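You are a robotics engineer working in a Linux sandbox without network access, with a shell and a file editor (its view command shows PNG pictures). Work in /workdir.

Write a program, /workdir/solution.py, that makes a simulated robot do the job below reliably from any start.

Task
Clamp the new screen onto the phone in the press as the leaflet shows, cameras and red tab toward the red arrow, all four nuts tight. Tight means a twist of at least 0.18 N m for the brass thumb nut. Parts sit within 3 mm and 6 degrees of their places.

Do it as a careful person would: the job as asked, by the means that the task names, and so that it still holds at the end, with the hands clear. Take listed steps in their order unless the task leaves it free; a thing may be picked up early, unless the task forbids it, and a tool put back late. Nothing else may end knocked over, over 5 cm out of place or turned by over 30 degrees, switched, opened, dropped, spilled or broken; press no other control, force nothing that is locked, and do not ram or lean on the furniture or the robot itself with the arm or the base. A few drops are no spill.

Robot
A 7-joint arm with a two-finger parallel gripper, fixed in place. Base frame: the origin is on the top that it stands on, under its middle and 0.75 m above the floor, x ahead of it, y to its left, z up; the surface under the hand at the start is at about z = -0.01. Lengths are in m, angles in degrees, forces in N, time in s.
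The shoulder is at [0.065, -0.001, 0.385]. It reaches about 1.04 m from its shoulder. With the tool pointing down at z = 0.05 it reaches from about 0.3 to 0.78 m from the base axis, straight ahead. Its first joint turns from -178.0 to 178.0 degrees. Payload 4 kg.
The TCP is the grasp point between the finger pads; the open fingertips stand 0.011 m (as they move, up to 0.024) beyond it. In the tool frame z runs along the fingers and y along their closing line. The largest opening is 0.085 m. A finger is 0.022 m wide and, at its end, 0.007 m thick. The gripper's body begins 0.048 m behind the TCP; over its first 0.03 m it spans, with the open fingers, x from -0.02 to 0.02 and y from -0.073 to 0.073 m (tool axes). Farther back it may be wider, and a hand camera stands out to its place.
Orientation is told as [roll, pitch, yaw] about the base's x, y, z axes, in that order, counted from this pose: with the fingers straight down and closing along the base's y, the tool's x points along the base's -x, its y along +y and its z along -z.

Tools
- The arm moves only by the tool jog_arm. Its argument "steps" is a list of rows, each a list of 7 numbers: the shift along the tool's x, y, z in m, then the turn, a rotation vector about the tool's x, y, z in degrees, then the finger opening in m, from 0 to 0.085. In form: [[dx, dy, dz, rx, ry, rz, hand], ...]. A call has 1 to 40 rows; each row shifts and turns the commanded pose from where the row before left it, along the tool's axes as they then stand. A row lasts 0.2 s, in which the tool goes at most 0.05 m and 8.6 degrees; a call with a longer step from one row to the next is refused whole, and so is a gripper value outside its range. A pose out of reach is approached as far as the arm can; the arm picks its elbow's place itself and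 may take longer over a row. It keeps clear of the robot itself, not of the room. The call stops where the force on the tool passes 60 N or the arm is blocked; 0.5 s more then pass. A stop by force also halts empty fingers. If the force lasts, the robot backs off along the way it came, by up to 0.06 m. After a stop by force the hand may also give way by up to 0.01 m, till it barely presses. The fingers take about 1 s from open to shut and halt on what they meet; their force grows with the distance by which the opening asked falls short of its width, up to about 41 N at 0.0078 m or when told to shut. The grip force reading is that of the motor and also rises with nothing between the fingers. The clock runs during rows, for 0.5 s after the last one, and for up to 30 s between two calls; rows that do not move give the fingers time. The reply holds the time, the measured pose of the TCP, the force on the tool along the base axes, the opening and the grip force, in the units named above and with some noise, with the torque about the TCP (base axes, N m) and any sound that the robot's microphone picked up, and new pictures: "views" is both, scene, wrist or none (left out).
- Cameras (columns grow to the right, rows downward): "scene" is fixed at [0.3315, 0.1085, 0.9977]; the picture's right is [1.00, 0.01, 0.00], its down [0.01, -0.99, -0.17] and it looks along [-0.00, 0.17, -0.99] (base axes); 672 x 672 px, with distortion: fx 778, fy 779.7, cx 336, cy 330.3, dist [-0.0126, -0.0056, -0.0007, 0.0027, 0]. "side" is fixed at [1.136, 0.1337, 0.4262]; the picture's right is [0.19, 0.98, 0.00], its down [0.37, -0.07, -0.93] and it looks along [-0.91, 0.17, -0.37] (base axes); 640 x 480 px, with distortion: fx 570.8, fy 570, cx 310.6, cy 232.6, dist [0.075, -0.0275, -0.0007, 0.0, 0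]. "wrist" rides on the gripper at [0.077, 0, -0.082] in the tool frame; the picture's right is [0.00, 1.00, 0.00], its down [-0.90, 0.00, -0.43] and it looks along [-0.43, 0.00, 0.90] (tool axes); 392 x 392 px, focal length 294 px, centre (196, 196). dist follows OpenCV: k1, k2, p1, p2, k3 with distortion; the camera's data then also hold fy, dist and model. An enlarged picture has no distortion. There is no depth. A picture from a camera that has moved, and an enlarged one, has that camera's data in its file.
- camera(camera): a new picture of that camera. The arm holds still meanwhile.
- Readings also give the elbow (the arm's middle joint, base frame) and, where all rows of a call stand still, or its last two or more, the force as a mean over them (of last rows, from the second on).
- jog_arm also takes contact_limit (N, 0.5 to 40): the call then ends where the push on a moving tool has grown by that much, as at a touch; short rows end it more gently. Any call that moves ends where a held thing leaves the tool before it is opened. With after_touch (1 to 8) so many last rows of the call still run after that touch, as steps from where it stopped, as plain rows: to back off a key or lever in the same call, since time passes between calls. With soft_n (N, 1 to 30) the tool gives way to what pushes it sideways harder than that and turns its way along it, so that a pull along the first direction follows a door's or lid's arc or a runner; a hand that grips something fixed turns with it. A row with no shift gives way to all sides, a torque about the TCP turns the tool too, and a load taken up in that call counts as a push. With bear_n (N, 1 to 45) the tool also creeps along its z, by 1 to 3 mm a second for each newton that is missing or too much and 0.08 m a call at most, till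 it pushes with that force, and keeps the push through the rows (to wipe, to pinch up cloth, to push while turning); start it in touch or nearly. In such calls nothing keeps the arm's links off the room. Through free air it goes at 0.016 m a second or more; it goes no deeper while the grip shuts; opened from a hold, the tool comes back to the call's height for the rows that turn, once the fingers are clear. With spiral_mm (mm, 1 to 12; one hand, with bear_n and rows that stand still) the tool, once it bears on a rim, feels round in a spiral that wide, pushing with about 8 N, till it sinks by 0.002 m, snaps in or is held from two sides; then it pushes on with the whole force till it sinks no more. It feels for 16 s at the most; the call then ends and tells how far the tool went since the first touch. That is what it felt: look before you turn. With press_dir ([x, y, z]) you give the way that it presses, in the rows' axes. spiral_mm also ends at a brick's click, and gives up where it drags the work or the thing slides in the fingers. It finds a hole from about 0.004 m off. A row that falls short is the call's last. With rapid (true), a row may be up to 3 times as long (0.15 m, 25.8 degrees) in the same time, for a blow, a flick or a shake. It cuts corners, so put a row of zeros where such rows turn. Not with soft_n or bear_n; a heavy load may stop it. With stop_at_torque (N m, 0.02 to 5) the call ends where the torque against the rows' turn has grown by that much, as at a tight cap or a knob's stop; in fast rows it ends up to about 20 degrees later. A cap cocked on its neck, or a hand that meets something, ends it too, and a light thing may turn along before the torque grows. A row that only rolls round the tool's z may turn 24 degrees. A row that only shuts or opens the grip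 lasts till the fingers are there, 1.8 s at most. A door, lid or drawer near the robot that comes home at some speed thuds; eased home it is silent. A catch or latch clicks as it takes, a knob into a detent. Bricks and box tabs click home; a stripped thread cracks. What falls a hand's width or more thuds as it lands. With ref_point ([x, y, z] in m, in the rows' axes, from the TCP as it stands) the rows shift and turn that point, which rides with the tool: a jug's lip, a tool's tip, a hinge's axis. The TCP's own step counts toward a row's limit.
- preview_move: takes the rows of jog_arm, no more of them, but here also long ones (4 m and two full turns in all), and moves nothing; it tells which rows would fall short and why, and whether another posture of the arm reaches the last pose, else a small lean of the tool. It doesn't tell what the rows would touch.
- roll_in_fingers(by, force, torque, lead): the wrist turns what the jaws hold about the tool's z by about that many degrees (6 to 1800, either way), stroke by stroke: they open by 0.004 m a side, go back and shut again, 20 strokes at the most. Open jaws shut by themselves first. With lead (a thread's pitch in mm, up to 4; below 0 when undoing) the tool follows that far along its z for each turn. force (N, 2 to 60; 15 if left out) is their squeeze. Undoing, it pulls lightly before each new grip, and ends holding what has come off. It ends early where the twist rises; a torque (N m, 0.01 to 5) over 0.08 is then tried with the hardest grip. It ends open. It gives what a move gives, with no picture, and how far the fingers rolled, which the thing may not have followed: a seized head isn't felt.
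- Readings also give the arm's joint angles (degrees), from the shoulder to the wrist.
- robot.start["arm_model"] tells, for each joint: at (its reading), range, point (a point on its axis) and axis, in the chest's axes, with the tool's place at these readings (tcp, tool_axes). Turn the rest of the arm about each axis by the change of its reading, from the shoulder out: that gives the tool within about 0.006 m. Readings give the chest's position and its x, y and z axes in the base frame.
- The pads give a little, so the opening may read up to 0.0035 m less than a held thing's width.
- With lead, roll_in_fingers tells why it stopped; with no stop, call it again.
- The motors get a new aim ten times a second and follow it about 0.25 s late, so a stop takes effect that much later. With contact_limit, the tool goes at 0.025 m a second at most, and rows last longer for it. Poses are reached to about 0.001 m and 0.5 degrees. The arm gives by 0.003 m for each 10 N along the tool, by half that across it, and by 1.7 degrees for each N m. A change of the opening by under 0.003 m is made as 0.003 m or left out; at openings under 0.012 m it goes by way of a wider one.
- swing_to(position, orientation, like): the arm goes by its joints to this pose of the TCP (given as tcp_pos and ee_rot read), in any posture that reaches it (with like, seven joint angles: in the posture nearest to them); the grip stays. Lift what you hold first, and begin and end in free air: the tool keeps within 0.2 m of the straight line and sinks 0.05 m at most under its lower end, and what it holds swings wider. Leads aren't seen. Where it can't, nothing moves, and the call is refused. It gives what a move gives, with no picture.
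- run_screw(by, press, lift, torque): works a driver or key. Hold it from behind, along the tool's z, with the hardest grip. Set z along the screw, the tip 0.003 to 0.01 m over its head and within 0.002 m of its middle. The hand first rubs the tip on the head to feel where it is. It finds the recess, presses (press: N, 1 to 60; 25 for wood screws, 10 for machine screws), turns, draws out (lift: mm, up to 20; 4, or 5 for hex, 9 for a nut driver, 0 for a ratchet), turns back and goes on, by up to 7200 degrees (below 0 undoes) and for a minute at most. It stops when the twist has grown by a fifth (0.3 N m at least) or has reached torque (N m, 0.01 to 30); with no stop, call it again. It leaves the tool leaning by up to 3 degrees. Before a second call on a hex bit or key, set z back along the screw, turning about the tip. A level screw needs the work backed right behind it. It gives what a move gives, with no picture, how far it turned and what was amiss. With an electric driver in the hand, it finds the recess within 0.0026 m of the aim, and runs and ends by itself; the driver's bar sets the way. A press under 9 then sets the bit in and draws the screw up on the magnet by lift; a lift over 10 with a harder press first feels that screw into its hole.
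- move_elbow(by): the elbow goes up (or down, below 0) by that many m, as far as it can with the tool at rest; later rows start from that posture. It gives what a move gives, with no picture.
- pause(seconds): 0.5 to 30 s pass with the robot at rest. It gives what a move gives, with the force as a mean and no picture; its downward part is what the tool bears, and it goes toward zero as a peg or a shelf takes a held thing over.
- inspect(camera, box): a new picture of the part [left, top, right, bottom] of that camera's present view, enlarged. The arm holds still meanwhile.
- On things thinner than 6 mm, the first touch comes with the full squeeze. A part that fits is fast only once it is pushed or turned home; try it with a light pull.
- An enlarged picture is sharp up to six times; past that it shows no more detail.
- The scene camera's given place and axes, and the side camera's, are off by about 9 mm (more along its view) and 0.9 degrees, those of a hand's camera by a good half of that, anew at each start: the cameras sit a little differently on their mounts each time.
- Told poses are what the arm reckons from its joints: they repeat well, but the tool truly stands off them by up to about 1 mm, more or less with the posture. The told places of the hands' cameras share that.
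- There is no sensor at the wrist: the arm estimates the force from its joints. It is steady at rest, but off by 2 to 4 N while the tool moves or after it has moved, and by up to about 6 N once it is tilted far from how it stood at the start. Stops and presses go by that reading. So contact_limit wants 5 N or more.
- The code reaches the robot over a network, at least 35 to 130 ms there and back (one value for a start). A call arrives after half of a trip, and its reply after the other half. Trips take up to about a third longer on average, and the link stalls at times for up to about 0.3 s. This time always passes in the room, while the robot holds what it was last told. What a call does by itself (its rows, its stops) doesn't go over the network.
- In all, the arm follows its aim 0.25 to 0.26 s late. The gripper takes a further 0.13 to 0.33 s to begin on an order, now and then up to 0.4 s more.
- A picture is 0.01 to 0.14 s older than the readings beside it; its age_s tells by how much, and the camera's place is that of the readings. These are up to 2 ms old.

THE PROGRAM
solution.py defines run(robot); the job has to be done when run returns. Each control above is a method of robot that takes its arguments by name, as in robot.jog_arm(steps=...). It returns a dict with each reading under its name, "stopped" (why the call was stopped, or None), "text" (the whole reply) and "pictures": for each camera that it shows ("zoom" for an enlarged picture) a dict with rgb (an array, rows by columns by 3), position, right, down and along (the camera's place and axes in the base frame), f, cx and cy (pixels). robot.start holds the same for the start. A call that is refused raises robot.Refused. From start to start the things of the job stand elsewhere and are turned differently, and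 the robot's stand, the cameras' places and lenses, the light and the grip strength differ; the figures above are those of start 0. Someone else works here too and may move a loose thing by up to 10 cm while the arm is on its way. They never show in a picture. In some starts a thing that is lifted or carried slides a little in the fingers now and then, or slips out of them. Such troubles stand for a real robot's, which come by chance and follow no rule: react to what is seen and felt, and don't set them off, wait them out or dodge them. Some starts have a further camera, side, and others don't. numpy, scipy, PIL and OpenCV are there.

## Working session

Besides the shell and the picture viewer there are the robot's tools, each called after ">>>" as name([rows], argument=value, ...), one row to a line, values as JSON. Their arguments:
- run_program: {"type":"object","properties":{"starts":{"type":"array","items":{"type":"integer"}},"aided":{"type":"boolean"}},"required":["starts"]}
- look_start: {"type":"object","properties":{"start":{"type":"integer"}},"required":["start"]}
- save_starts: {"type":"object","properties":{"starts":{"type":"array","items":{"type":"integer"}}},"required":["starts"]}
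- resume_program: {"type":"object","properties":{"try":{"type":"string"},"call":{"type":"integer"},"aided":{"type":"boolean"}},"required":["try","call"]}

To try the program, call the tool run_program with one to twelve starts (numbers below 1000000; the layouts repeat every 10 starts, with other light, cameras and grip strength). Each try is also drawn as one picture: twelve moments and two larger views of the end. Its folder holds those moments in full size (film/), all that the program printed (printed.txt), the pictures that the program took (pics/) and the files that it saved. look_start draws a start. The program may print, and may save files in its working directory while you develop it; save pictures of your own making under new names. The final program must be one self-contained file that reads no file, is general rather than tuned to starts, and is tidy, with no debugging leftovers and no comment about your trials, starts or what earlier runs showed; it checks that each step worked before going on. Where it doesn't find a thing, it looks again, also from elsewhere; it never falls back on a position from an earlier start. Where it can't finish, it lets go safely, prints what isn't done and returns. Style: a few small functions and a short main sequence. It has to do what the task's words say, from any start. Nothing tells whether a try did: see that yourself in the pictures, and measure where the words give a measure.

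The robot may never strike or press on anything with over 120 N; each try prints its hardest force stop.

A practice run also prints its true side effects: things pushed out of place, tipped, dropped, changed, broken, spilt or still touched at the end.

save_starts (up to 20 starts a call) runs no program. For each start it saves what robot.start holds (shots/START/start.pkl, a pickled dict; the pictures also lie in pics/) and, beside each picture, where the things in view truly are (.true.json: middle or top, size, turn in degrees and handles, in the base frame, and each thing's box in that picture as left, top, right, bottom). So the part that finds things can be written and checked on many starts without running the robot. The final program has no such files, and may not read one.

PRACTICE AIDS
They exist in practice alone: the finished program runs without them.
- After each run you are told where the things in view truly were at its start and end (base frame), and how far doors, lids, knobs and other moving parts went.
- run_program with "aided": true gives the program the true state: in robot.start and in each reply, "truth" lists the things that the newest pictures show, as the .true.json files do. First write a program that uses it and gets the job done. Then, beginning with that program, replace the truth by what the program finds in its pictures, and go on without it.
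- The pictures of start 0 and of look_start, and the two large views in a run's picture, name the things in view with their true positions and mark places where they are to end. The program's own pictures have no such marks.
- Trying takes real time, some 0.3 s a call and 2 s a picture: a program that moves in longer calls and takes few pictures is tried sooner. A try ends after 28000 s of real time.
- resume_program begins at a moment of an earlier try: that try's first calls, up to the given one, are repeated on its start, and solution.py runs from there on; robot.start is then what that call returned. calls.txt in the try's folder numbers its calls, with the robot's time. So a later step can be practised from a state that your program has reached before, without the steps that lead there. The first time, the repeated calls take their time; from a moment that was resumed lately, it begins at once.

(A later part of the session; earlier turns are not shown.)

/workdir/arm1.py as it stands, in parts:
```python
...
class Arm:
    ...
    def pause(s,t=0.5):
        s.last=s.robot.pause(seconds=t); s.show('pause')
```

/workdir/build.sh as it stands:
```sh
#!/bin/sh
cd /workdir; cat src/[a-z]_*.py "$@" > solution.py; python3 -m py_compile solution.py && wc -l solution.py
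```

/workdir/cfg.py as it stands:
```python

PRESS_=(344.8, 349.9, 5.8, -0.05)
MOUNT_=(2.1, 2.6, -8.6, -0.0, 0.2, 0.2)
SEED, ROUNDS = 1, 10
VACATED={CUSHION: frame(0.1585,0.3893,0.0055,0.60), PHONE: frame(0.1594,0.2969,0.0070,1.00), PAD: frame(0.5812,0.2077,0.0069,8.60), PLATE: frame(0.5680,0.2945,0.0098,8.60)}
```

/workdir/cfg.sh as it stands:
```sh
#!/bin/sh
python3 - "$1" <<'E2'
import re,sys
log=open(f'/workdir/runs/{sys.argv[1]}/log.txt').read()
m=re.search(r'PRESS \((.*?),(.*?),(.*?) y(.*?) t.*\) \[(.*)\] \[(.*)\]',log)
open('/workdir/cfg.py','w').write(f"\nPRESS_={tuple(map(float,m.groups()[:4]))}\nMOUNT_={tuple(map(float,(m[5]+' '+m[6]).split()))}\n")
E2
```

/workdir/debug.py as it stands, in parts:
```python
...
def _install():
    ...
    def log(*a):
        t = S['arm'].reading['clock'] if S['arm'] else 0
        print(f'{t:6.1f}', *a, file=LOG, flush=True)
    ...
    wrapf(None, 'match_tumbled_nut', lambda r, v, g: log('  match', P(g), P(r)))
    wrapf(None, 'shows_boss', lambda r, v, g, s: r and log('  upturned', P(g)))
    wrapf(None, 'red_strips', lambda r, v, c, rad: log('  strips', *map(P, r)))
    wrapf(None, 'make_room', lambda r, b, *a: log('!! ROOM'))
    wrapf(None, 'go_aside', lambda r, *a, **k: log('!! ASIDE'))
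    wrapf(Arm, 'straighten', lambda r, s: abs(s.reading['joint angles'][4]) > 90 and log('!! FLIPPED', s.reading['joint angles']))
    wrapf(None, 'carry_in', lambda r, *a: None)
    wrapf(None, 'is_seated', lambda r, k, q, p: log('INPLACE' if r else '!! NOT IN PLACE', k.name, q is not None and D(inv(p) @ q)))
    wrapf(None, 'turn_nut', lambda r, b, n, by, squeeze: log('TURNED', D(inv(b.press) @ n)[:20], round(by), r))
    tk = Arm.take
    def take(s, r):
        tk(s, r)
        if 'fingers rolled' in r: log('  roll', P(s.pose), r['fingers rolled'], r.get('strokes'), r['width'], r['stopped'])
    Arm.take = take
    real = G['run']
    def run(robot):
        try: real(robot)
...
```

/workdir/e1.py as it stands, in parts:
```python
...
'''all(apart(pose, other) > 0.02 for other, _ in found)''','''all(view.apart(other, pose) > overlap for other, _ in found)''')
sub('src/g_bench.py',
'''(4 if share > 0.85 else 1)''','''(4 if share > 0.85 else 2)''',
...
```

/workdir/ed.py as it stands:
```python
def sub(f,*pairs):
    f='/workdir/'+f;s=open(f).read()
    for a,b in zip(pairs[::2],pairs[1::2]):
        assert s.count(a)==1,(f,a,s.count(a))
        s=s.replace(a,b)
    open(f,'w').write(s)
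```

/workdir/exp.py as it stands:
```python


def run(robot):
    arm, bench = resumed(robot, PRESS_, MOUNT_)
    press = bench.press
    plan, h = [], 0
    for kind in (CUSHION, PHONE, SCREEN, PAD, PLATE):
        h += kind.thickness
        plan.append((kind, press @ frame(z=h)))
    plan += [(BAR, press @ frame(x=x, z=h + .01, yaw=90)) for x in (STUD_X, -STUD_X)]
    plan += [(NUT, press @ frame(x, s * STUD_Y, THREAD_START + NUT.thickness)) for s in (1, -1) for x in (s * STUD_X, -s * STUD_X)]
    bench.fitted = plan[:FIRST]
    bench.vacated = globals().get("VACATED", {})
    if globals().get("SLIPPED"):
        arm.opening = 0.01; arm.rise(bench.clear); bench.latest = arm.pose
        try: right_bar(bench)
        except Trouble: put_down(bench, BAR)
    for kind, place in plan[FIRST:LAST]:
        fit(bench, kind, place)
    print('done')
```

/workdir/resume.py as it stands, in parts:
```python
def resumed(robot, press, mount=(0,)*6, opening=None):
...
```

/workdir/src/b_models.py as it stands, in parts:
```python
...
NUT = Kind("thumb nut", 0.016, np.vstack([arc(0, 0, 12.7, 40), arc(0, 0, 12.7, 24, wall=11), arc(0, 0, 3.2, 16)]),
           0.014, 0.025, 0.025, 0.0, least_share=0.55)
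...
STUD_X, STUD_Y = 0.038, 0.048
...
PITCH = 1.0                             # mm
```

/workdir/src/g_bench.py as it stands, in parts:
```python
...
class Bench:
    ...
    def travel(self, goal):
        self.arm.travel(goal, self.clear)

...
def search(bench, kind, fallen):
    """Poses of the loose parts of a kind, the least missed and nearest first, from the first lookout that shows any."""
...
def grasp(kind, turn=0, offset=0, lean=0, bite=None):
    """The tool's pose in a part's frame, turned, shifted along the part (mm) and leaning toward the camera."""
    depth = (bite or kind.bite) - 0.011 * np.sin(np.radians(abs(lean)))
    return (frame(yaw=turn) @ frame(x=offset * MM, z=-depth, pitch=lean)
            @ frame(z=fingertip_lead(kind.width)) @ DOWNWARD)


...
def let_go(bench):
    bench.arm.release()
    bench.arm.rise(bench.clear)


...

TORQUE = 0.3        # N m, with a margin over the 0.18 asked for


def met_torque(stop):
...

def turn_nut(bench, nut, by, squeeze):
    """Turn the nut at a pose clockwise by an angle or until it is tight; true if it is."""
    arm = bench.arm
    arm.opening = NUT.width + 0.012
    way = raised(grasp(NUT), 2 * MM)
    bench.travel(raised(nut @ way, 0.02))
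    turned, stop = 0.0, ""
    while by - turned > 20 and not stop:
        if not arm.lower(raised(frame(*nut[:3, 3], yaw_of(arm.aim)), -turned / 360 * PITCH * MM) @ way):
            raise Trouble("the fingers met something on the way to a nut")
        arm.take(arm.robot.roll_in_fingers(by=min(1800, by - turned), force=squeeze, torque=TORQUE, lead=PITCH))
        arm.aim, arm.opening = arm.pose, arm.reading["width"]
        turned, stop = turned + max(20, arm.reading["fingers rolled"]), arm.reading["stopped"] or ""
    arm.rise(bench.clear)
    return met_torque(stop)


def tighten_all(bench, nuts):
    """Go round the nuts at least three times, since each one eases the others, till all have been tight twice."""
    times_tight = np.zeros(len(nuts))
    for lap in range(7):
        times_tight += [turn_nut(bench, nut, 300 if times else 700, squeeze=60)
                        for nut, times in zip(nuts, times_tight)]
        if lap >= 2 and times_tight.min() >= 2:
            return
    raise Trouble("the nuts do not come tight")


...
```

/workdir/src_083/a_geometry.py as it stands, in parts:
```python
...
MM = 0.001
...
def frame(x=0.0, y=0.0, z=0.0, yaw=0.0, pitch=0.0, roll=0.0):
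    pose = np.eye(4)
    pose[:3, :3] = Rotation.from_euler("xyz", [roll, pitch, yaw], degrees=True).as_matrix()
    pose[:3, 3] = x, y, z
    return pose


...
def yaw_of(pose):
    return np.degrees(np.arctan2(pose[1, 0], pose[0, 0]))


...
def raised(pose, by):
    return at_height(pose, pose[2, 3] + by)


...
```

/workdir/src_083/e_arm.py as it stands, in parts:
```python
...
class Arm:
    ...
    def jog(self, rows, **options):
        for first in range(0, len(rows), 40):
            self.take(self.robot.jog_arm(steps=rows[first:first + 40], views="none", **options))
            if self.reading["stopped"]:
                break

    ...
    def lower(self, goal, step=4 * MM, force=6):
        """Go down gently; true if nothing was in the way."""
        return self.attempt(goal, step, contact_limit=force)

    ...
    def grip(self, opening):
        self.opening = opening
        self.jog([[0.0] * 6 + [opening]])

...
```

```bash
cd /workdir && cat tq.py | head -30; cat laps.py; cat > t76.py <<'EOF'
import glob,re,sys
for d in sorted(sum([glob.glob(f'runs/{r}_start*') for r in ('041','048','056','063','078','082','083','085')],[])):
    L=open(d+'/log.txt').read().split('\n')
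    g=[float(l.split()[-1]) for l in L if re.search(r'grip 0 0\.0[0-9]',l)]
    t=[l for l in L if 'TURNED' in l][4:]
    rolls=[l for l in L if ' roll ' in l][10:]
    s=''.join('T' if l.endswith('True') else '.' for l in t)
    if '.' in s or (g and sorted(g)[len(g)//2]<36): print(d[5:].ljust(14), sorted(g)[len(g)//2] if g else None, ' '.join(s[i:i+4] for i in range(0,len(s),4)), [int(float(l.split(')')[1].split()[0])) for l in rolls][:16], {l.split(')')[1].split(None,3)[3][:60] for l in rolls}-{'None','the twist at the wrist rose to the torque asked for'})
EOF
python3 t76.py; grep -h -E 'grip 0 ' runs/0{63,78,82,83,85}_start*/log.txt | awk '{print int($NF)}' | sort -n | uniq -c | tr '\n' ';'
```

```text
def run(robot):
    arm, bench = resumed(robot, PRESS_, MOUNT_)
    def tz(): return np.mean([robot.pause(seconds=0.5)['ft_torque'][2] for _ in range(6)])
    for side in (1, -1):
        for x in (side * STUD_X, -side * STUD_X):
            nut = bench.press @ frame(x, side * STUD_Y, 0.041 + NUT.thickness)
            arm.opening = 0.037
            way = raised(grasp(NUT), 2 * MM)
            bench.travel(raised(nut @ way, 0.02))
            arm.lower(nut @ way)
            arm.grip(0)
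            t0 = tz(); y0 = yaw_of(arm.pose); out = []
            for k in range(12):
                arm.jog([[0, 0, 0, 0, 0, 2.5, 0]])
                t = tz() - t0
                out.append(f'{t:.2f}')
                if abs(t) > 0.26: break
            print(arm.reading['width'], arm.reading['gripper_force'], round(yaw_of(arm.pose) - y0), *out)
            arm.aim = arm.pose
            let_go(bench)
import sys,glob,re
for d in sorted(sum((glob.glob(f'runs/{r}_start*') for r in sys.argv[1:]),[])):
    rows=[];cur=[]
    for l in open(d+'/log.txt'):
        if '  roll ' in l:
            m=re.search(r'\) ([\d.-]+) (\d+) ([\d.]+) (.*)',l); cur.append((float(m[1]),m[4]))
        if 'TURNED' in l:
            s=cur[-1][1] if cur else 'None'
            rows.append(f"{sum(c[0] for c in cur):.0f}"+('' if s=='None' else '*' if 'asked' in s else '?')); cur=[]
    print(d[5:],' | '.join(' '.join(rows[i:i+4]) for i in range(0,len(rows),4)))
041_start51    28.7 TTTT TT.T TTTT [720, 510, 457, 518, 211, 163, 11, 12, 300, 46, 11, 21, 220, 2] set()
041_start53    20.6 TTTT TTTT TTT. [720, 510, 456, 529, 262, 107, 12, 12, 22, 21, 250, 21, 269, 300] set()
041_start54    20.7 TT.T .TTT TTT. [720, 550, 417, 375, 700, 231, 300, 1, 438, 2, 1, 195, 258, 300] set()
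041_start55    26.5 TTTT TTTT TTTT [730, 510, 456, 544, 161, 131, 12, 45, 70, 51, 12, 180, 22, 212] set()
041_start56    23.4 TTTT T.TT TTTT [720, 550, 493, 494, 171, 149, 38, 300, 70, 51, 38, 1, 39, 2] set()
041_start57    28.7 TTTT TTTT TTTT [720, 550, 462, 510, 170, 127, 11, 22, 20, 29, 12, 45, 45, 1] set()
041_start58    19.9 TTTT .T.T .... TT.. T.T. [510, 482, 493, 233, 136, 300, 283, 300, 41, 300, 300, 300, 300, 113, 238, 300] set()
048_start60    27.7 TTTT TTTT TTTT [720, 550, 461, 485, 171, 170, 22, 11, 17, 41, 22, 18, 22, 0] set()
048_start61    34.5 TTTT TTTT TTTT [730, 510, 475, 518, 187, 177, 11, 12, 17, 34, 12, 21, 11, 2] set()
048_start62    31.6 TTTT TTTT TTTT [720, 550, 461, 494, 171, 183, 11, 2, 69, 11, 11, 11, 22, 12] set()
048_start63    32.7 TTTT TTTT TTTT [730, 510, 456, 492, 184, 154, 2, 46, 2, 22, 2, 2, 11, 54] set()
048_start64    27.7 TTTT TTTT TTTT [720, 550, 468, 460, 157, 128, 18, 45, 17, 26, 17, 2, 11, 1] set()
048_start65    33.6 TTTT TTTT TTTT [730, 510, 450, 492, 138, 160, 2, 1, 44, 32, 2, 1, 37, 34] set()
048_start67    28.6  [] set()
048_start69    30.9 TTTT TTTT TTTT [730, 510, 456, 492, 233, 161, 12, 55, 2, 1, 11, 11, 2, 2] set()
056_start70    22.9 TTTT TTTT TTTT [720, 550, 468, 485, 170, 183, 21, 11, 34, 11, 21, 11, 22, 21] set()
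056_start71    29.7 TTTT TTTT TTTT [520, 456, 518, 144, 131, 11, 9, 11, 16, 11, 11, 2, 16] set()
056_start72    20.9 TTTT TT.. TTTT [900, 370, 468, 485, 222, 158, 11, 2, 300, 300, 10, 11, 11, 1] set()
056_start73    21.9 TTTT TT.T TT.T TT.T T..T TTTT [510, 431, 503, 235, 136, 38, 1, 300, 11, 39, 2, 300, 212, 45, 2, 300] set()
056_start74    25.6 TTTT TTTT TTTT [720, 550, 468, 468, 171, 149, 17, 22, 34, 21, 17, 45, 22, 45] set()
056_start78    33.4 TTTT TTTT TTTT [730, 510, 476, 518, 194, 154, 22, 18, 12, 210, 22, 45, 22, 70] set()
056_start79    35.5 TTTT TTTT TTTT [720, 510, 430, 381, 1, 222, 12, 21, 1, 2, 11, 21, 2, 2] set()
056_start80    26.8 TTTT TTTT TTTT [720, 550, 468, 485, 183, 193, 22, 11, 21, 11, 21, 21, 45, 45] set()
056_start81    23.8 TTTT TTTT TTTT [510, 345, 355, 38, 1, 1, 12, 38, 1, 1, 11, 38, 1] set()
063_start1010  33.6 TTTT TTTT TTTT [720, 550, 402, 376, 17, 200, 2, 12, 22, 21, 2, 18, 44, 22] set()
063_start83    32.7 TTTT TTTT TTTT [730, 510, 456, 493, 183, 131, 2, 44, 11, 12, 2, 212, 22, 21] set()
063_start84    24.5 TTTT TTTT T.TT [900, 370, 468, 494, 158, 136, 11, 162, 61, 171, 12, 300, 226, 48] set()
063_start86    20.6 TTTT TTTT T.TT [720, 550, 487, 690, 183, 158, 45, 22, 12, 22, 39, 300, 44, 46] set()
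063_start88    22.7 TTTT TTTT TTTT [730, 510, 467, 561, 200, 213, 39, 38, 211, 1, 39, 108, 198, 2] set()
063_start89    20.8 TT.T TTTT TT.T TT.T TTTT [730, 510, 383, 381, 470, 230, 213, 2, 273, 45, 48, 200, 272, 300, 39, 2] set()
063_start91    31.4 TTTT TTTT TTTT [730, 510, 442, 567, 170, 177, 11, 12, 41, 2, 11, 12, 36, 11] set()
063_start95    27.6 TTTT TTTT TTTT [730, 510, 456, 492, 161, 178, 2, 212, 78, 60, 11, 12, 37, 22] set()
078_start100   30.7 TTTT TTTT TTTT [720, 550, 467, 523, 171, 149, 12, 45, 171, 44, 12, 55, 2, 12] set()
078_start101   27.8 TTTT T.TT TTTT [730, 510, 456, 492, 412, 161, 11, 300, 249, 1, 11, 254, 12, 2] set()
078_start102   24.6 TTTT TTTT TTTT [720, 550, 391, 385, 2, 256, 48, 2, 11, 44, 2, 1, 11, 38] set()
078_start103   34.6 TTTT TTTT TTTT [720, 510, 382, 349, 21, 1, 21, 2, 21, 1, 21, 2, 22, 2] set()
078_start104   25.8 TTTT TTTT TTTT [720, 550, 442, 494, 151, 136, 162, 55, 62, 17, 49, 2, 29, 22] set()
078_start105   31.8 TTTT TTTT TTTT [710, 520, 450, 518, 211, 154, 12, 15, 44, 2, 12, 28, 221, 2] set()
078_start106   35.6 TTTT TTTT TTTT [720, 550, 479, 494, 170, 127, 29, 12, 44, 2, 23, 2, 30, 11] set()
078_start107   28.6 TTTT TTTT TTTT [900, 370, 468, 485, 170, 149, 18, 11, 17, 55, 18, 12, 38, 12] set()
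078_start108   20.9 TTTT TTTT .TTT [510, 482, 518, 223, 131, 265, 213, 51, 11, 300, 61, 9, 39] set()
078_start109   23.7 TTTT TT.T TTTT [720, 510, 431, 492, 11, 145, 22, 43, 300, 11, 22, 1, 220, 12] set()
078_start110   22.7 TTTT TTTT TTTT [720, 550, 467, 485, 183, 149, 21, 11, 61, 45, 21, 151, 11, 2] set()
082_start111   19.8 TTTT ...T ..TT .T.T TTTT [520, 457, 519, 211, 131, 300, 300, 300, 61, 300, 300, 220, 45, 300, 202, 300] set()
082_start112   30.6 TTTT TTTT TTTT [720, 550, 461, 494, 171, 183, 11, 1, 2, 21, 11, 2, 2, 22] set()
082_start113   35.5 TTTT TTTT TTTT [720, 510, 450, 492, 161, 108, 11, 1, 247, 37, 11, 2, 22, 1] set()
082_start114   24.7 TTTT TTTT TT.T [720, 550, 391, 468, 2, 136, 46, 22, 12, 2, 45, 22, 300, 21] set()
082_start115   28.7 TTTT TTTT TTTT [730, 510, 457, 458, 184, 186, 11, 45, 40, 22, 11, 212, 39, 22] set()
082_start116   27.6 TTTT TTTT TTTT [720, 550, 442, 468, 171, 127, 2, 22, 44, 17, 2, 45, 39, 22] set()
082_start117   28.8 TTTT TTTT TTTT [720, 550, 461, 494, 171, 149, 11, 2, 13, 46, 12, 2, 22, 2] set()
082_start119   25.8 TTTT TTTT TTTT [730, 510, 456, 493, 284, 195, 147, 61, 11, 45, 1, 12, 22, 55] set()
082_start120   23.9 TTTT TTTT TTTT [720, 550, 468, 523, 158, 158, 151, 11, 76, 22, 22, 12, 21, 183] set()
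082_start121   19.7 TTTT ..TT TTTT [730, 510, 456, 519, 446, 136, 300, 300, 29, 12, 54, 12, 2, 22] set()
082_start125   33.6 TTTT TTTT TTTT [730, 510, 456, 458, 206, 140, 11, 36, 21, 11, 11, 48, 39, 12] set()
083_start126   32.6 TTTT TTTT TTTT [720, 550, 478, 494, 171, 135, 23, 1, 33, 1, 42, 2, 1, 15] set()
083_start127   23.9 TTTT TTTT TT.T [900, 370, 468, 486, 222, 149, 152, 2, 51, 21, 21, 2, 300, 60] set()
083_start129   24.9 TTTT TTTT TTTT [730, 510, 456, 493, 401, 137, 2, 55, 2, 17, 11, 2, 228, 281] set()
083_start131   27.8 TTTT TTTT TTTT [730, 510, 457, 517, 222, 154, 1, 12, 1, 201, 2, 11, 11, 220] set()
083_start133   35.9 TTTT TTTT TTTT [730, 510, 456, 492, 221, 136, 2, 213, 70, 11, 2, 10, 21, 11] set()
083_start135   30.7 TTTT TTTT TTTT [730, 510, 456, 492, 2, 144, 8, 49, 211, 41, 31, 2, 48, 211] set()
083_start136   30.8 TTTT TTTT TTTT [720, 550, 494, 494, 171, 127, 38, 162, 97, 1, 45, 1, 36, 11] set()
085_start1010  33.7 TTTT TTTT TTTT [720, 550, 401, 454, 2, 157, 11, 2, 11, 21, 18, 2, 56, 171] set()
085_start103   34.7 TTTT TTTT TTTT [730, 510, 456, 492, 220, 136, 48, 43, 17, 32, 11, 200, 11, 211] set()
085_start111   19.7 TTTT ..T. ..T. ..TT .... .... ...T [512, 518, 211, 108, 300, 300, 56, 300, 300, 300, 61, 300, 300, 300, 11, 282] set()
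085_start141   22.7 TTTT TTTT TTT. [720, 520, 383, 492, 591, 218, 132, 61, 44, 45, 2, 2, 38, 300] set()
085_start142   30.9 TTTT TTTT TTTT [720, 550, 410, 343, 22, 216, 1, 1, 49, 2, 0, 1, 2, 1] set()
085_start143   21.8 TTTT .TT. T.TT [730, 510, 457, 492, 469, 159, 118, 300, 250, 22, 300, 2, 300, 45, 2] set()
085_start145   35.6 TTTT TTTT TTTT [730, 510, 467, 483, 222, 164, 2, 12, 21, 2, 2, 12, 21, 2] set()
085_start208   25.8 TTTT TTTT TTTT [730, 510, 482, 518, 169, 131, 45, 21, 227, 51, 45, 45, 22, 1] set()
     26 19;     30 20;     21 21;     30 22;     30 23;     46 24;     33 25;     10 26;     37 27;     38 28;     10 29;     49 30;     32 31;     30 32;     30 33;     24 34;     42 35;     26 36;     11 37;     15 38;     53 39;     28 40;     27 41;     18 42;      2 43;
```

```bash
cd /workdir && cat rs.sh resume.py; tail -4 runs/085_start111/calls.txt; grep PRESS runs/085_start111/log.txt; tail -5 runs/085_start111/log.txt | cut -c1-200
```

```text
#!/bin/sh
# rs.sh RUN TIME FIRST LAST : build a resume program and show the calls near TIME
cd /workdir; ./cfg.sh $1; echo "FIRST, LAST = $3, $4" >> cfg.py; python3 vac.py $1 $2 >> cfg.py
./build.sh resume.py cfg.py exp.py debug.py; awk -v t=$2 '$2>=t-0.2 && $2<t+4' runs/$1/calls.txt


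def resumed(robot, press, mount=(0,)*6, opening=None):
    r = robot.camera(camera='wrist')
    class R:
        start = {**robot.start, 'pictures': r['pictures']}
        Refused = robot.Refused
        def __getattr__(s, k): return getattr(robot, k)
    arm = Arm(R())
    m = np.eye(4); m[:3, 3] = np.array(mount[:3]) * MM; m[:3, :3] = Rotation.from_rotvec(mount[3:], degrees=True).as_matrix()
    arm.mount = m
    arm.opening = arm.reading['width'] if opening is None else opening
    return arm, Bench(arm, frame(*np.array(press[:3]) * MM, press[3]))
484 2142.0 s jog_arm
485 2182.5 s roll_in_fingers
486 2183.6 s jog_arm
487 2185.0 s jog_arm
  41.1 PRESS (421.0,-279.5,15.9 y-45.10 t0.00) [ 0.2 -0.4 -3.1] [ 0.1 -0.3 -0.5]
2182.5   roll (414.1,-340.4,85.3 y-52.70 t0.51) 238.0 5 0.0376 the twist at the wrist rose to the torque asked for
2183.6    mv   (414.1,-340.4,129.9 y-52.70 t0.51) True [ 0.4 -0.4 -0.7] [0.  0.1 0. ] [-42  44   2  96  -3  39  -6] [0.3 1.5 1. ] 0.0376 
2183.6 TURNED [ 38. -48.  57.] [ 0 300 True
2185.0    mv   (414.3,-340.4,200.0 y-52.70 t0.48) True [-0.1  0.3 -0.3] [0.  0.1 0. ] [-41  37   3  93  -2  49  -6] [ 0.1  0.9 -0.8] 0.0376 
2185.0 END
```

```bash
cd /workdir && cat > exp.py <<'EOF'


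def run(robot):
    arm, bench = resumed(robot, (421.0, -279.5, 15.9, -45.1), (0.2, -0.4, -3.1, 0.1, -0.3, -0.5))
    def tz(): return np.mean([robot.pause(seconds=0.5)['ft_torque'][2] for _ in range(4)])
    nuts = [bench.press @ frame(x, side * STUD_Y, 0.041 + NUT.thickness) for side in (1, -1) for x in (side * STUD_X, -side * STUD_X)]
    for nut in nuts:
        arm.opening = 0.037
        way = raised(grasp(NUT), 2 * MM)
        bench.travel(raised(nut @ way, 0.02))
        arm.lower(nut @ way)
        arm.grip(0)
        t0 = tz(); y0 = yaw_of(arm.pose); out = []
        for k in range(14):
            arm.jog([[0, 0, 0, 0, 0, 2.5, 0]])
            out.append(f'{tz() - t0:.2f}')
        print(arm.reading['width'], arm.reading['gripper_force'], round(yaw_of(arm.pose) - y0), *out)
        arm.aim = arm.pose
        let_go(bench)
    global TORQUE
    for TORQUE in (0.25, 0.25, 0.22, 0.22):
        print(TORQUE, [(turn_nut(bench, nut, 300, 60), arm.reading['clock']) for nut in nuts])
EOF
./build.sh resume.py exp.py debug.py
```

```text
1389 solution.py
```

>>> resume_program(try="085_start111", call=487)

```text
start 111: the program ran to its end; ended at 2903 s after 402 calls; force stops 0; side effects: none; picture: runs/086_start111/film.png
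truly, at the start (base frame, m): black rubber cushion middle [0.317, -0.09, 0.013], turned -39.0 degrees; screenless phone middle [0.259, -0.161, 0.014], turned -39.0 degrees; new screen middle [0.203, -0.229, 0.012], turned -39.0 degrees; orange silicone pad middle [0.48, -0.536, 0.013], turned -40.0 degrees; pressure plate middle [0.537, -0.469, 0.015], turned -40.0 degrees; red clamp bar middle [0.588, -0.408, 0.015], turned -40.0 degrees; red clamp bar middle [0.623, -0.366, 0.015], turned -40.0 degrees; brass thumb nut middle [0.33, -0.383, 0.008], turned 164.0 degrees; brass thumb nut middle [0.262, -0.35, 0.008], turned 159.0 degrees; brass thumb nut middle [0.462, -0.157, 0.008], turned 95.0 degrees; brass thumb nut middle [0.544, -0.242, 0.008], turned 113.0 degrees; grey phone mat middle [0.26, -0.16, 0.005], turned -39.0 degrees; screen press leaflet middle [0.607, -0.099, 0.133], turned -41.0 degrees; grey press parts mat middle [0.547, -0.457, 0.005], turned -40.0 degrees
truly, at the end (base frame, m): black rubber cushion middle [0.421, -0.279, 0.018], turned -45.0 degrees; screenless phone middle [0.421, -0.279, 0.024], turned -45.0 degrees; new screen middle [0.421, -0.279, 0.028], turned -45.0 degrees; orange silicone pad middle [0.42, -0.28, 0.033], turned -45.0 degrees; pressure plate middle [0.421, -0.28, 0.041], turned -45.0 degrees; red clamp bar middle [0.447, -0.306, 0.051], turned 45.0 degrees; red clamp bar middle [0.394, -0.252, 0.051], turned 45.0 degrees; brass thumb nut middle [0.36, -0.286, 0.064], turned -33.0 degrees; brass thumb nut middle [0.414, -0.34, 0.064], turned -32.0 degrees; brass thumb nut middle [0.428, -0.219, 0.064], turned -51.0 degrees; brass thumb nut middle [0.481, -0.272, 0.064], turned 12.0 degrees; grey press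 parts mat middle [0.547, -0.457, 0.005], turned -40.0 degrees; grey phone mat middle [0.26, -0.16, 0.005], turned -39.0 degrees; screen press leaflet middle [0.607, -0.099, 0.133], turned -41.0 degrees; wall charger middle [0.699, -0.569, 0.011], turned -45.0 degrees; sleeved phone middle [0.619, -0.651, 0.009], turned 45.0 degrees
truly, parts that move: teal mailer left inner wall turns from 90 (shut) to 0 (open) degrees: 0 at the start, 0 to 0 on the way, 0 at the end
0.026 20.2 -35 -0.12 -0.12 -0.17 -0.10 0.19 0.18 0.17 0.05 -0.02 -0.06 -0.02 0.02 -0.04 -0.01
0.0252 20.3 -34 -0.06 -0.17 -0.13 -0.12 -0.33 -0.34 -0.27 -0.32 -0.20 -0.04 -0.01 -0.03 0.04 -0.13
0.026 19.5 -35 -0.07 -0.21 -0.09 0.04 0.18 0.21 0.20 0.14 0.04 0.11 0.02 -0.07 -0.12 -0.13
0.026 19.8 -34 -0.01 -0.02 0.08 0.05 0.01 0.12 0.09 0.08 -0.05 -0.01 -0.04 -0.08 -0.10 -0.20
0.25 [(True, 2531.3), (True, 2578.2), (True, 2597.4), (True, 2615.8)]
0.25 [(True, 2634.7), (True, 2654.5), (True, 2674.1), (True, 2722.2)]
0.22 [(True, 2744.2), (True, 2764.1), (True, 2782.9), (True, 2801.3)]
0.22 [(True, 2820.2), (True, 2864.4), (True, 2883.5), (True, 2902.6)]
```

```bash
cd /workdir && python3 - <<'EOF'
from ed import sub
sub('src/g_bench.py',
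'''TORQUE = 0.3        # N m, with a margin over the 0.18 asked for
''',
'''TORQUE = 0.3            # N m, with a margin over the 0.18 asked for
LESSER_TORQUE = 0.25    # for a grip so weak that it slips before it reaches that
''',
'def turn_nut(bench, nut, by, squeeze):', 'def turn_nut(bench, nut, by, squeeze, torque=TORQUE):',
'force=squeeze, torque=TORQUE, lead=PITCH', 'force=squeeze, torque=torque, lead=PITCH',
'''        times_tight += [turn_nut(bench, nut, 300 if times else 700, squeeze=60)
''',
'''        torque = TORQUE if lap < 3 else LESSER_TORQUE
        times_tight += [turn_nut(bench, nut, 300 if times else 700, squeeze=60, torque=torque)
''')
sub('debug.py', 'lambda r, b, n, by, squeeze: log', 'lambda r, b, n, by, squeeze, **k: log')
EOF
diff -r src src_083; awk 'length>120' src/*.py; sed -n '/turning the nuts/,/the job/p' src/g_bench.py; awk '$1>440 && $1<1100' runs/085_start142/log.txt | grep -E '!!|FOUND|PICKED|INPLACE|brass|match|TURNED' | cut -c1-170
```

```text
diff -r src/b_models.py src_083/b_models.py
61,63d60
< # Close up, a held cushion's end wall shows its top edge beside its foot; with both, neither is taken for the other.
< HELD_CUSHION_EDGES = np.vstack([slab_edges(-0.7, 3), mirrored(line((62, 0), (62, 22), -0.3, 0, 1.5))])
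< 
diff -r src/g_bench.py src_083/g_bench.py
376d375
<     edges = HELD_CUSHION_EDGES if kind is CUSHION else kind.edges
380c379
<     seen, share = best_fit(view, guesses, edges * [1, squeeze, 1, 1, 1, 1],
---
>     seen, share = best_fit(view, guesses, kind.edges * [1, squeeze, 1, 1, 1, 1],
496,497c495
< TORQUE = 0.3            # N m, with a margin over the 0.18 asked for
< LESSER_TORQUE = 0.25    # for a grip so weak that it slips before it reaches that
---
> TORQUE = 0.3        # N m, with a margin over the 0.18 asked for
506c504
< def turn_nut(bench, nut, by, squeeze, torque=TORQUE):
---
> def turn_nut(bench, nut, by, squeeze):
516c514
<         arm.take(arm.robot.roll_in_fingers(by=min(1800, by - turned), force=squeeze, torque=torque, lead=PITCH))
---
>         arm.take(arm.robot.roll_in_fingers(by=min(1800, by - turned), force=squeeze, torque=TORQUE, lead=PITCH))
527,528c525
<         torque = TORQUE if lap < 3 else LESSER_TORQUE
<         times_tight += [turn_nut(bench, nut, 300 if times else 700, squeeze=60, torque=torque)
---
>         times_tight += [turn_nut(bench, nut, 300 if times else 700, squeeze=60)
# ---------------------------------------------------------------- turning the nuts

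TORQUE = 0.3            # N m, with a margin over the 0.18 asked for
LESSER_TORQUE = 0.25    # for a grip so weak that it slips before it reaches that


def met_torque(stop):
    """Whether a roll ended at the torque asked for, or slipped at one that is safely enough."""
    slipped_at = re.search(r"([\d.]+) N m", stop)
    return "torque asked for" in stop or bool(slipped_at) and float(slipped_at[1]) >= 0.22


def turn_nut(bench, nut, by, squeeze, torque=TORQUE):
    """Turn the nut at a pose clockwise by an angle or until it is tight; true if it is."""
    arm = bench.arm
    arm.opening = NUT.width + 0.012
    way = raised(grasp(NUT), 2 * MM)
    bench.travel(raised(nut @ way, 0.02))
    turned, stop = 0.0, ""
    while by - turned > 20 and not stop:
        if not arm.lower(raised(frame(*nut[:3, 3], yaw_of(arm.aim)), -turned / 360 * PITCH * MM) @ way):
            raise Trouble("the fingers met something on the way to a nut")
        arm.take(arm.robot.roll_in_fingers(by=min(1800, by - turned), force=squeeze, torque=torque, lead=PITCH))
        arm.aim, arm.opening = arm.pose, arm.reading["width"]
        turned, stop = turned + max(20, arm.reading["fingers rolled"]), arm.reading["stopped"] or ""
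    arm.rise(bench.clear)
    return met_torque(stop)


def tighten_all(bench, nuts):
    """Go round the nuts at least three times, since each one eases the others, till all have been tight twice."""
    times_tight = np.zeros(len(nuts))
    for lap in range(7):
        torque = TORQUE if lap < 3 else LESSER_TORQUE
        times_tight += [turn_nut(bench, nut, 300 if times else 700, squeeze=60, torque=torque)
                        for nut, times in zip(nuts, times_tight)]
        if lap >= 2 and times_tight.min() >= 2:
            return
    raise Trouble("the nuts do not come tight")


# ---------------------------------------------------------------- the job
 443.0 PICKED thumb nut (356.1,204.8,5.4 y-0.50 t0.32) hold [-0.3 -0.  10.1] [0. 0. 0.]
 444.4 !! carry_in stopped in row 5: the held thing left the tool; the commanded pose is now the measured one
 446.3 !! NOT IN PLACE thumb nut False
 460.4 FOUND thumb nut (435.9,253.1,6.1 y-0.10 t0.00)
 468.7 PICKED thumb nut (435.9,253.0,5.4 y-0.10 t0.22) hold [ 0.1 -0.  10.1] [0. 0. 0.]
 479.5 INPLACE thumb nut [ 0.3 -0.2 -0.2] [0. 0. 0.]
 640.9 TURNED [-38.   48.   62.5]  1800 False
 649.5 FOUND thumb nut (171.8,506.4,6.0 y-0.10 t0.00)
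 660.3 PICKED thumb nut (172.1,505.8,6.8 y-0.30 t0.10) hold [ 0.3 -0.  10.1] [0. 0. 0.]
 661.7 !! carry_in stopped in row 5: the held thing left the tool; the commanded pose is now the measured one
 663.8 !! NOT IN PLACE thumb nut False
 665.8 FOUND thumb nut (171.6,507.7,5.9 y-0.10 t0.00)
 674.0 PICKED thumb nut (172.0,508.0,6.3 y0.10 t0.10) hold [ 0.2 -0.  10.1] [0. 0. 0.]
 683.9 INPLACE thumb nut [ 0.2 -0.4 -0.1] [0. 0. 0.]
 869.9 TURNED [-38.  -48.   62.5]  2160 False
 941.0 FOUND thumb nut
 949.4   brass (309.4,371.5,8.9 y-0.10 t0.00)
 951.4   brass
 953.7   brass (339.0,250.1,8.9 y-0.10 t0.00) (279.1,274.2,8.9 y-0.10 t0.00) (291.1,284.2,8.9 y-0.10 t0.00) (367.3,384.0,8.9 y-0.10 t0.00) (291.3,392.2,8.9 y-0.10 t0.00)
 955.8   match (339.0,250.1,8.9 y-0.10 t0.00) (333.0,244.1,8.9 y-0.10 t0.00)
 965.5 PICKED thumb nut (333.0,243.8,8.8 y0.10 t0.10) hold [-0.  -0.3  7.3] [ 0. -0. 90.]
 998.2 !! TIPPED (333.0,244.1,8.9 y-0.10 t0.00)
1050.5 FOUND thumb nut
1054.5   brass (579.9,200.2,8.9 y-0.10 t0.00)
1055.7   match (579.9,200.2,8.9 y-0.10 t0.00) (581.4,199.7,8.9 y89.90 t0.00)
1063.8 PICKED thumb nut (581.8,199.7,10.0 y90.30 t0.20) hold [-0.  -0.4  7.3] [ -0.   0. -90.]
1092.8 !! TIPPED (581.4,199.7,8.9 y89.90 t0.00)
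1097.8 FOUND thumb nut (581.8,196.1,6.6 y-0.10 t0.00)
```

```bash
cd /workdir && ./build.sh debug.py && cp -r src src_087
```

```text
1356 solution.py
```

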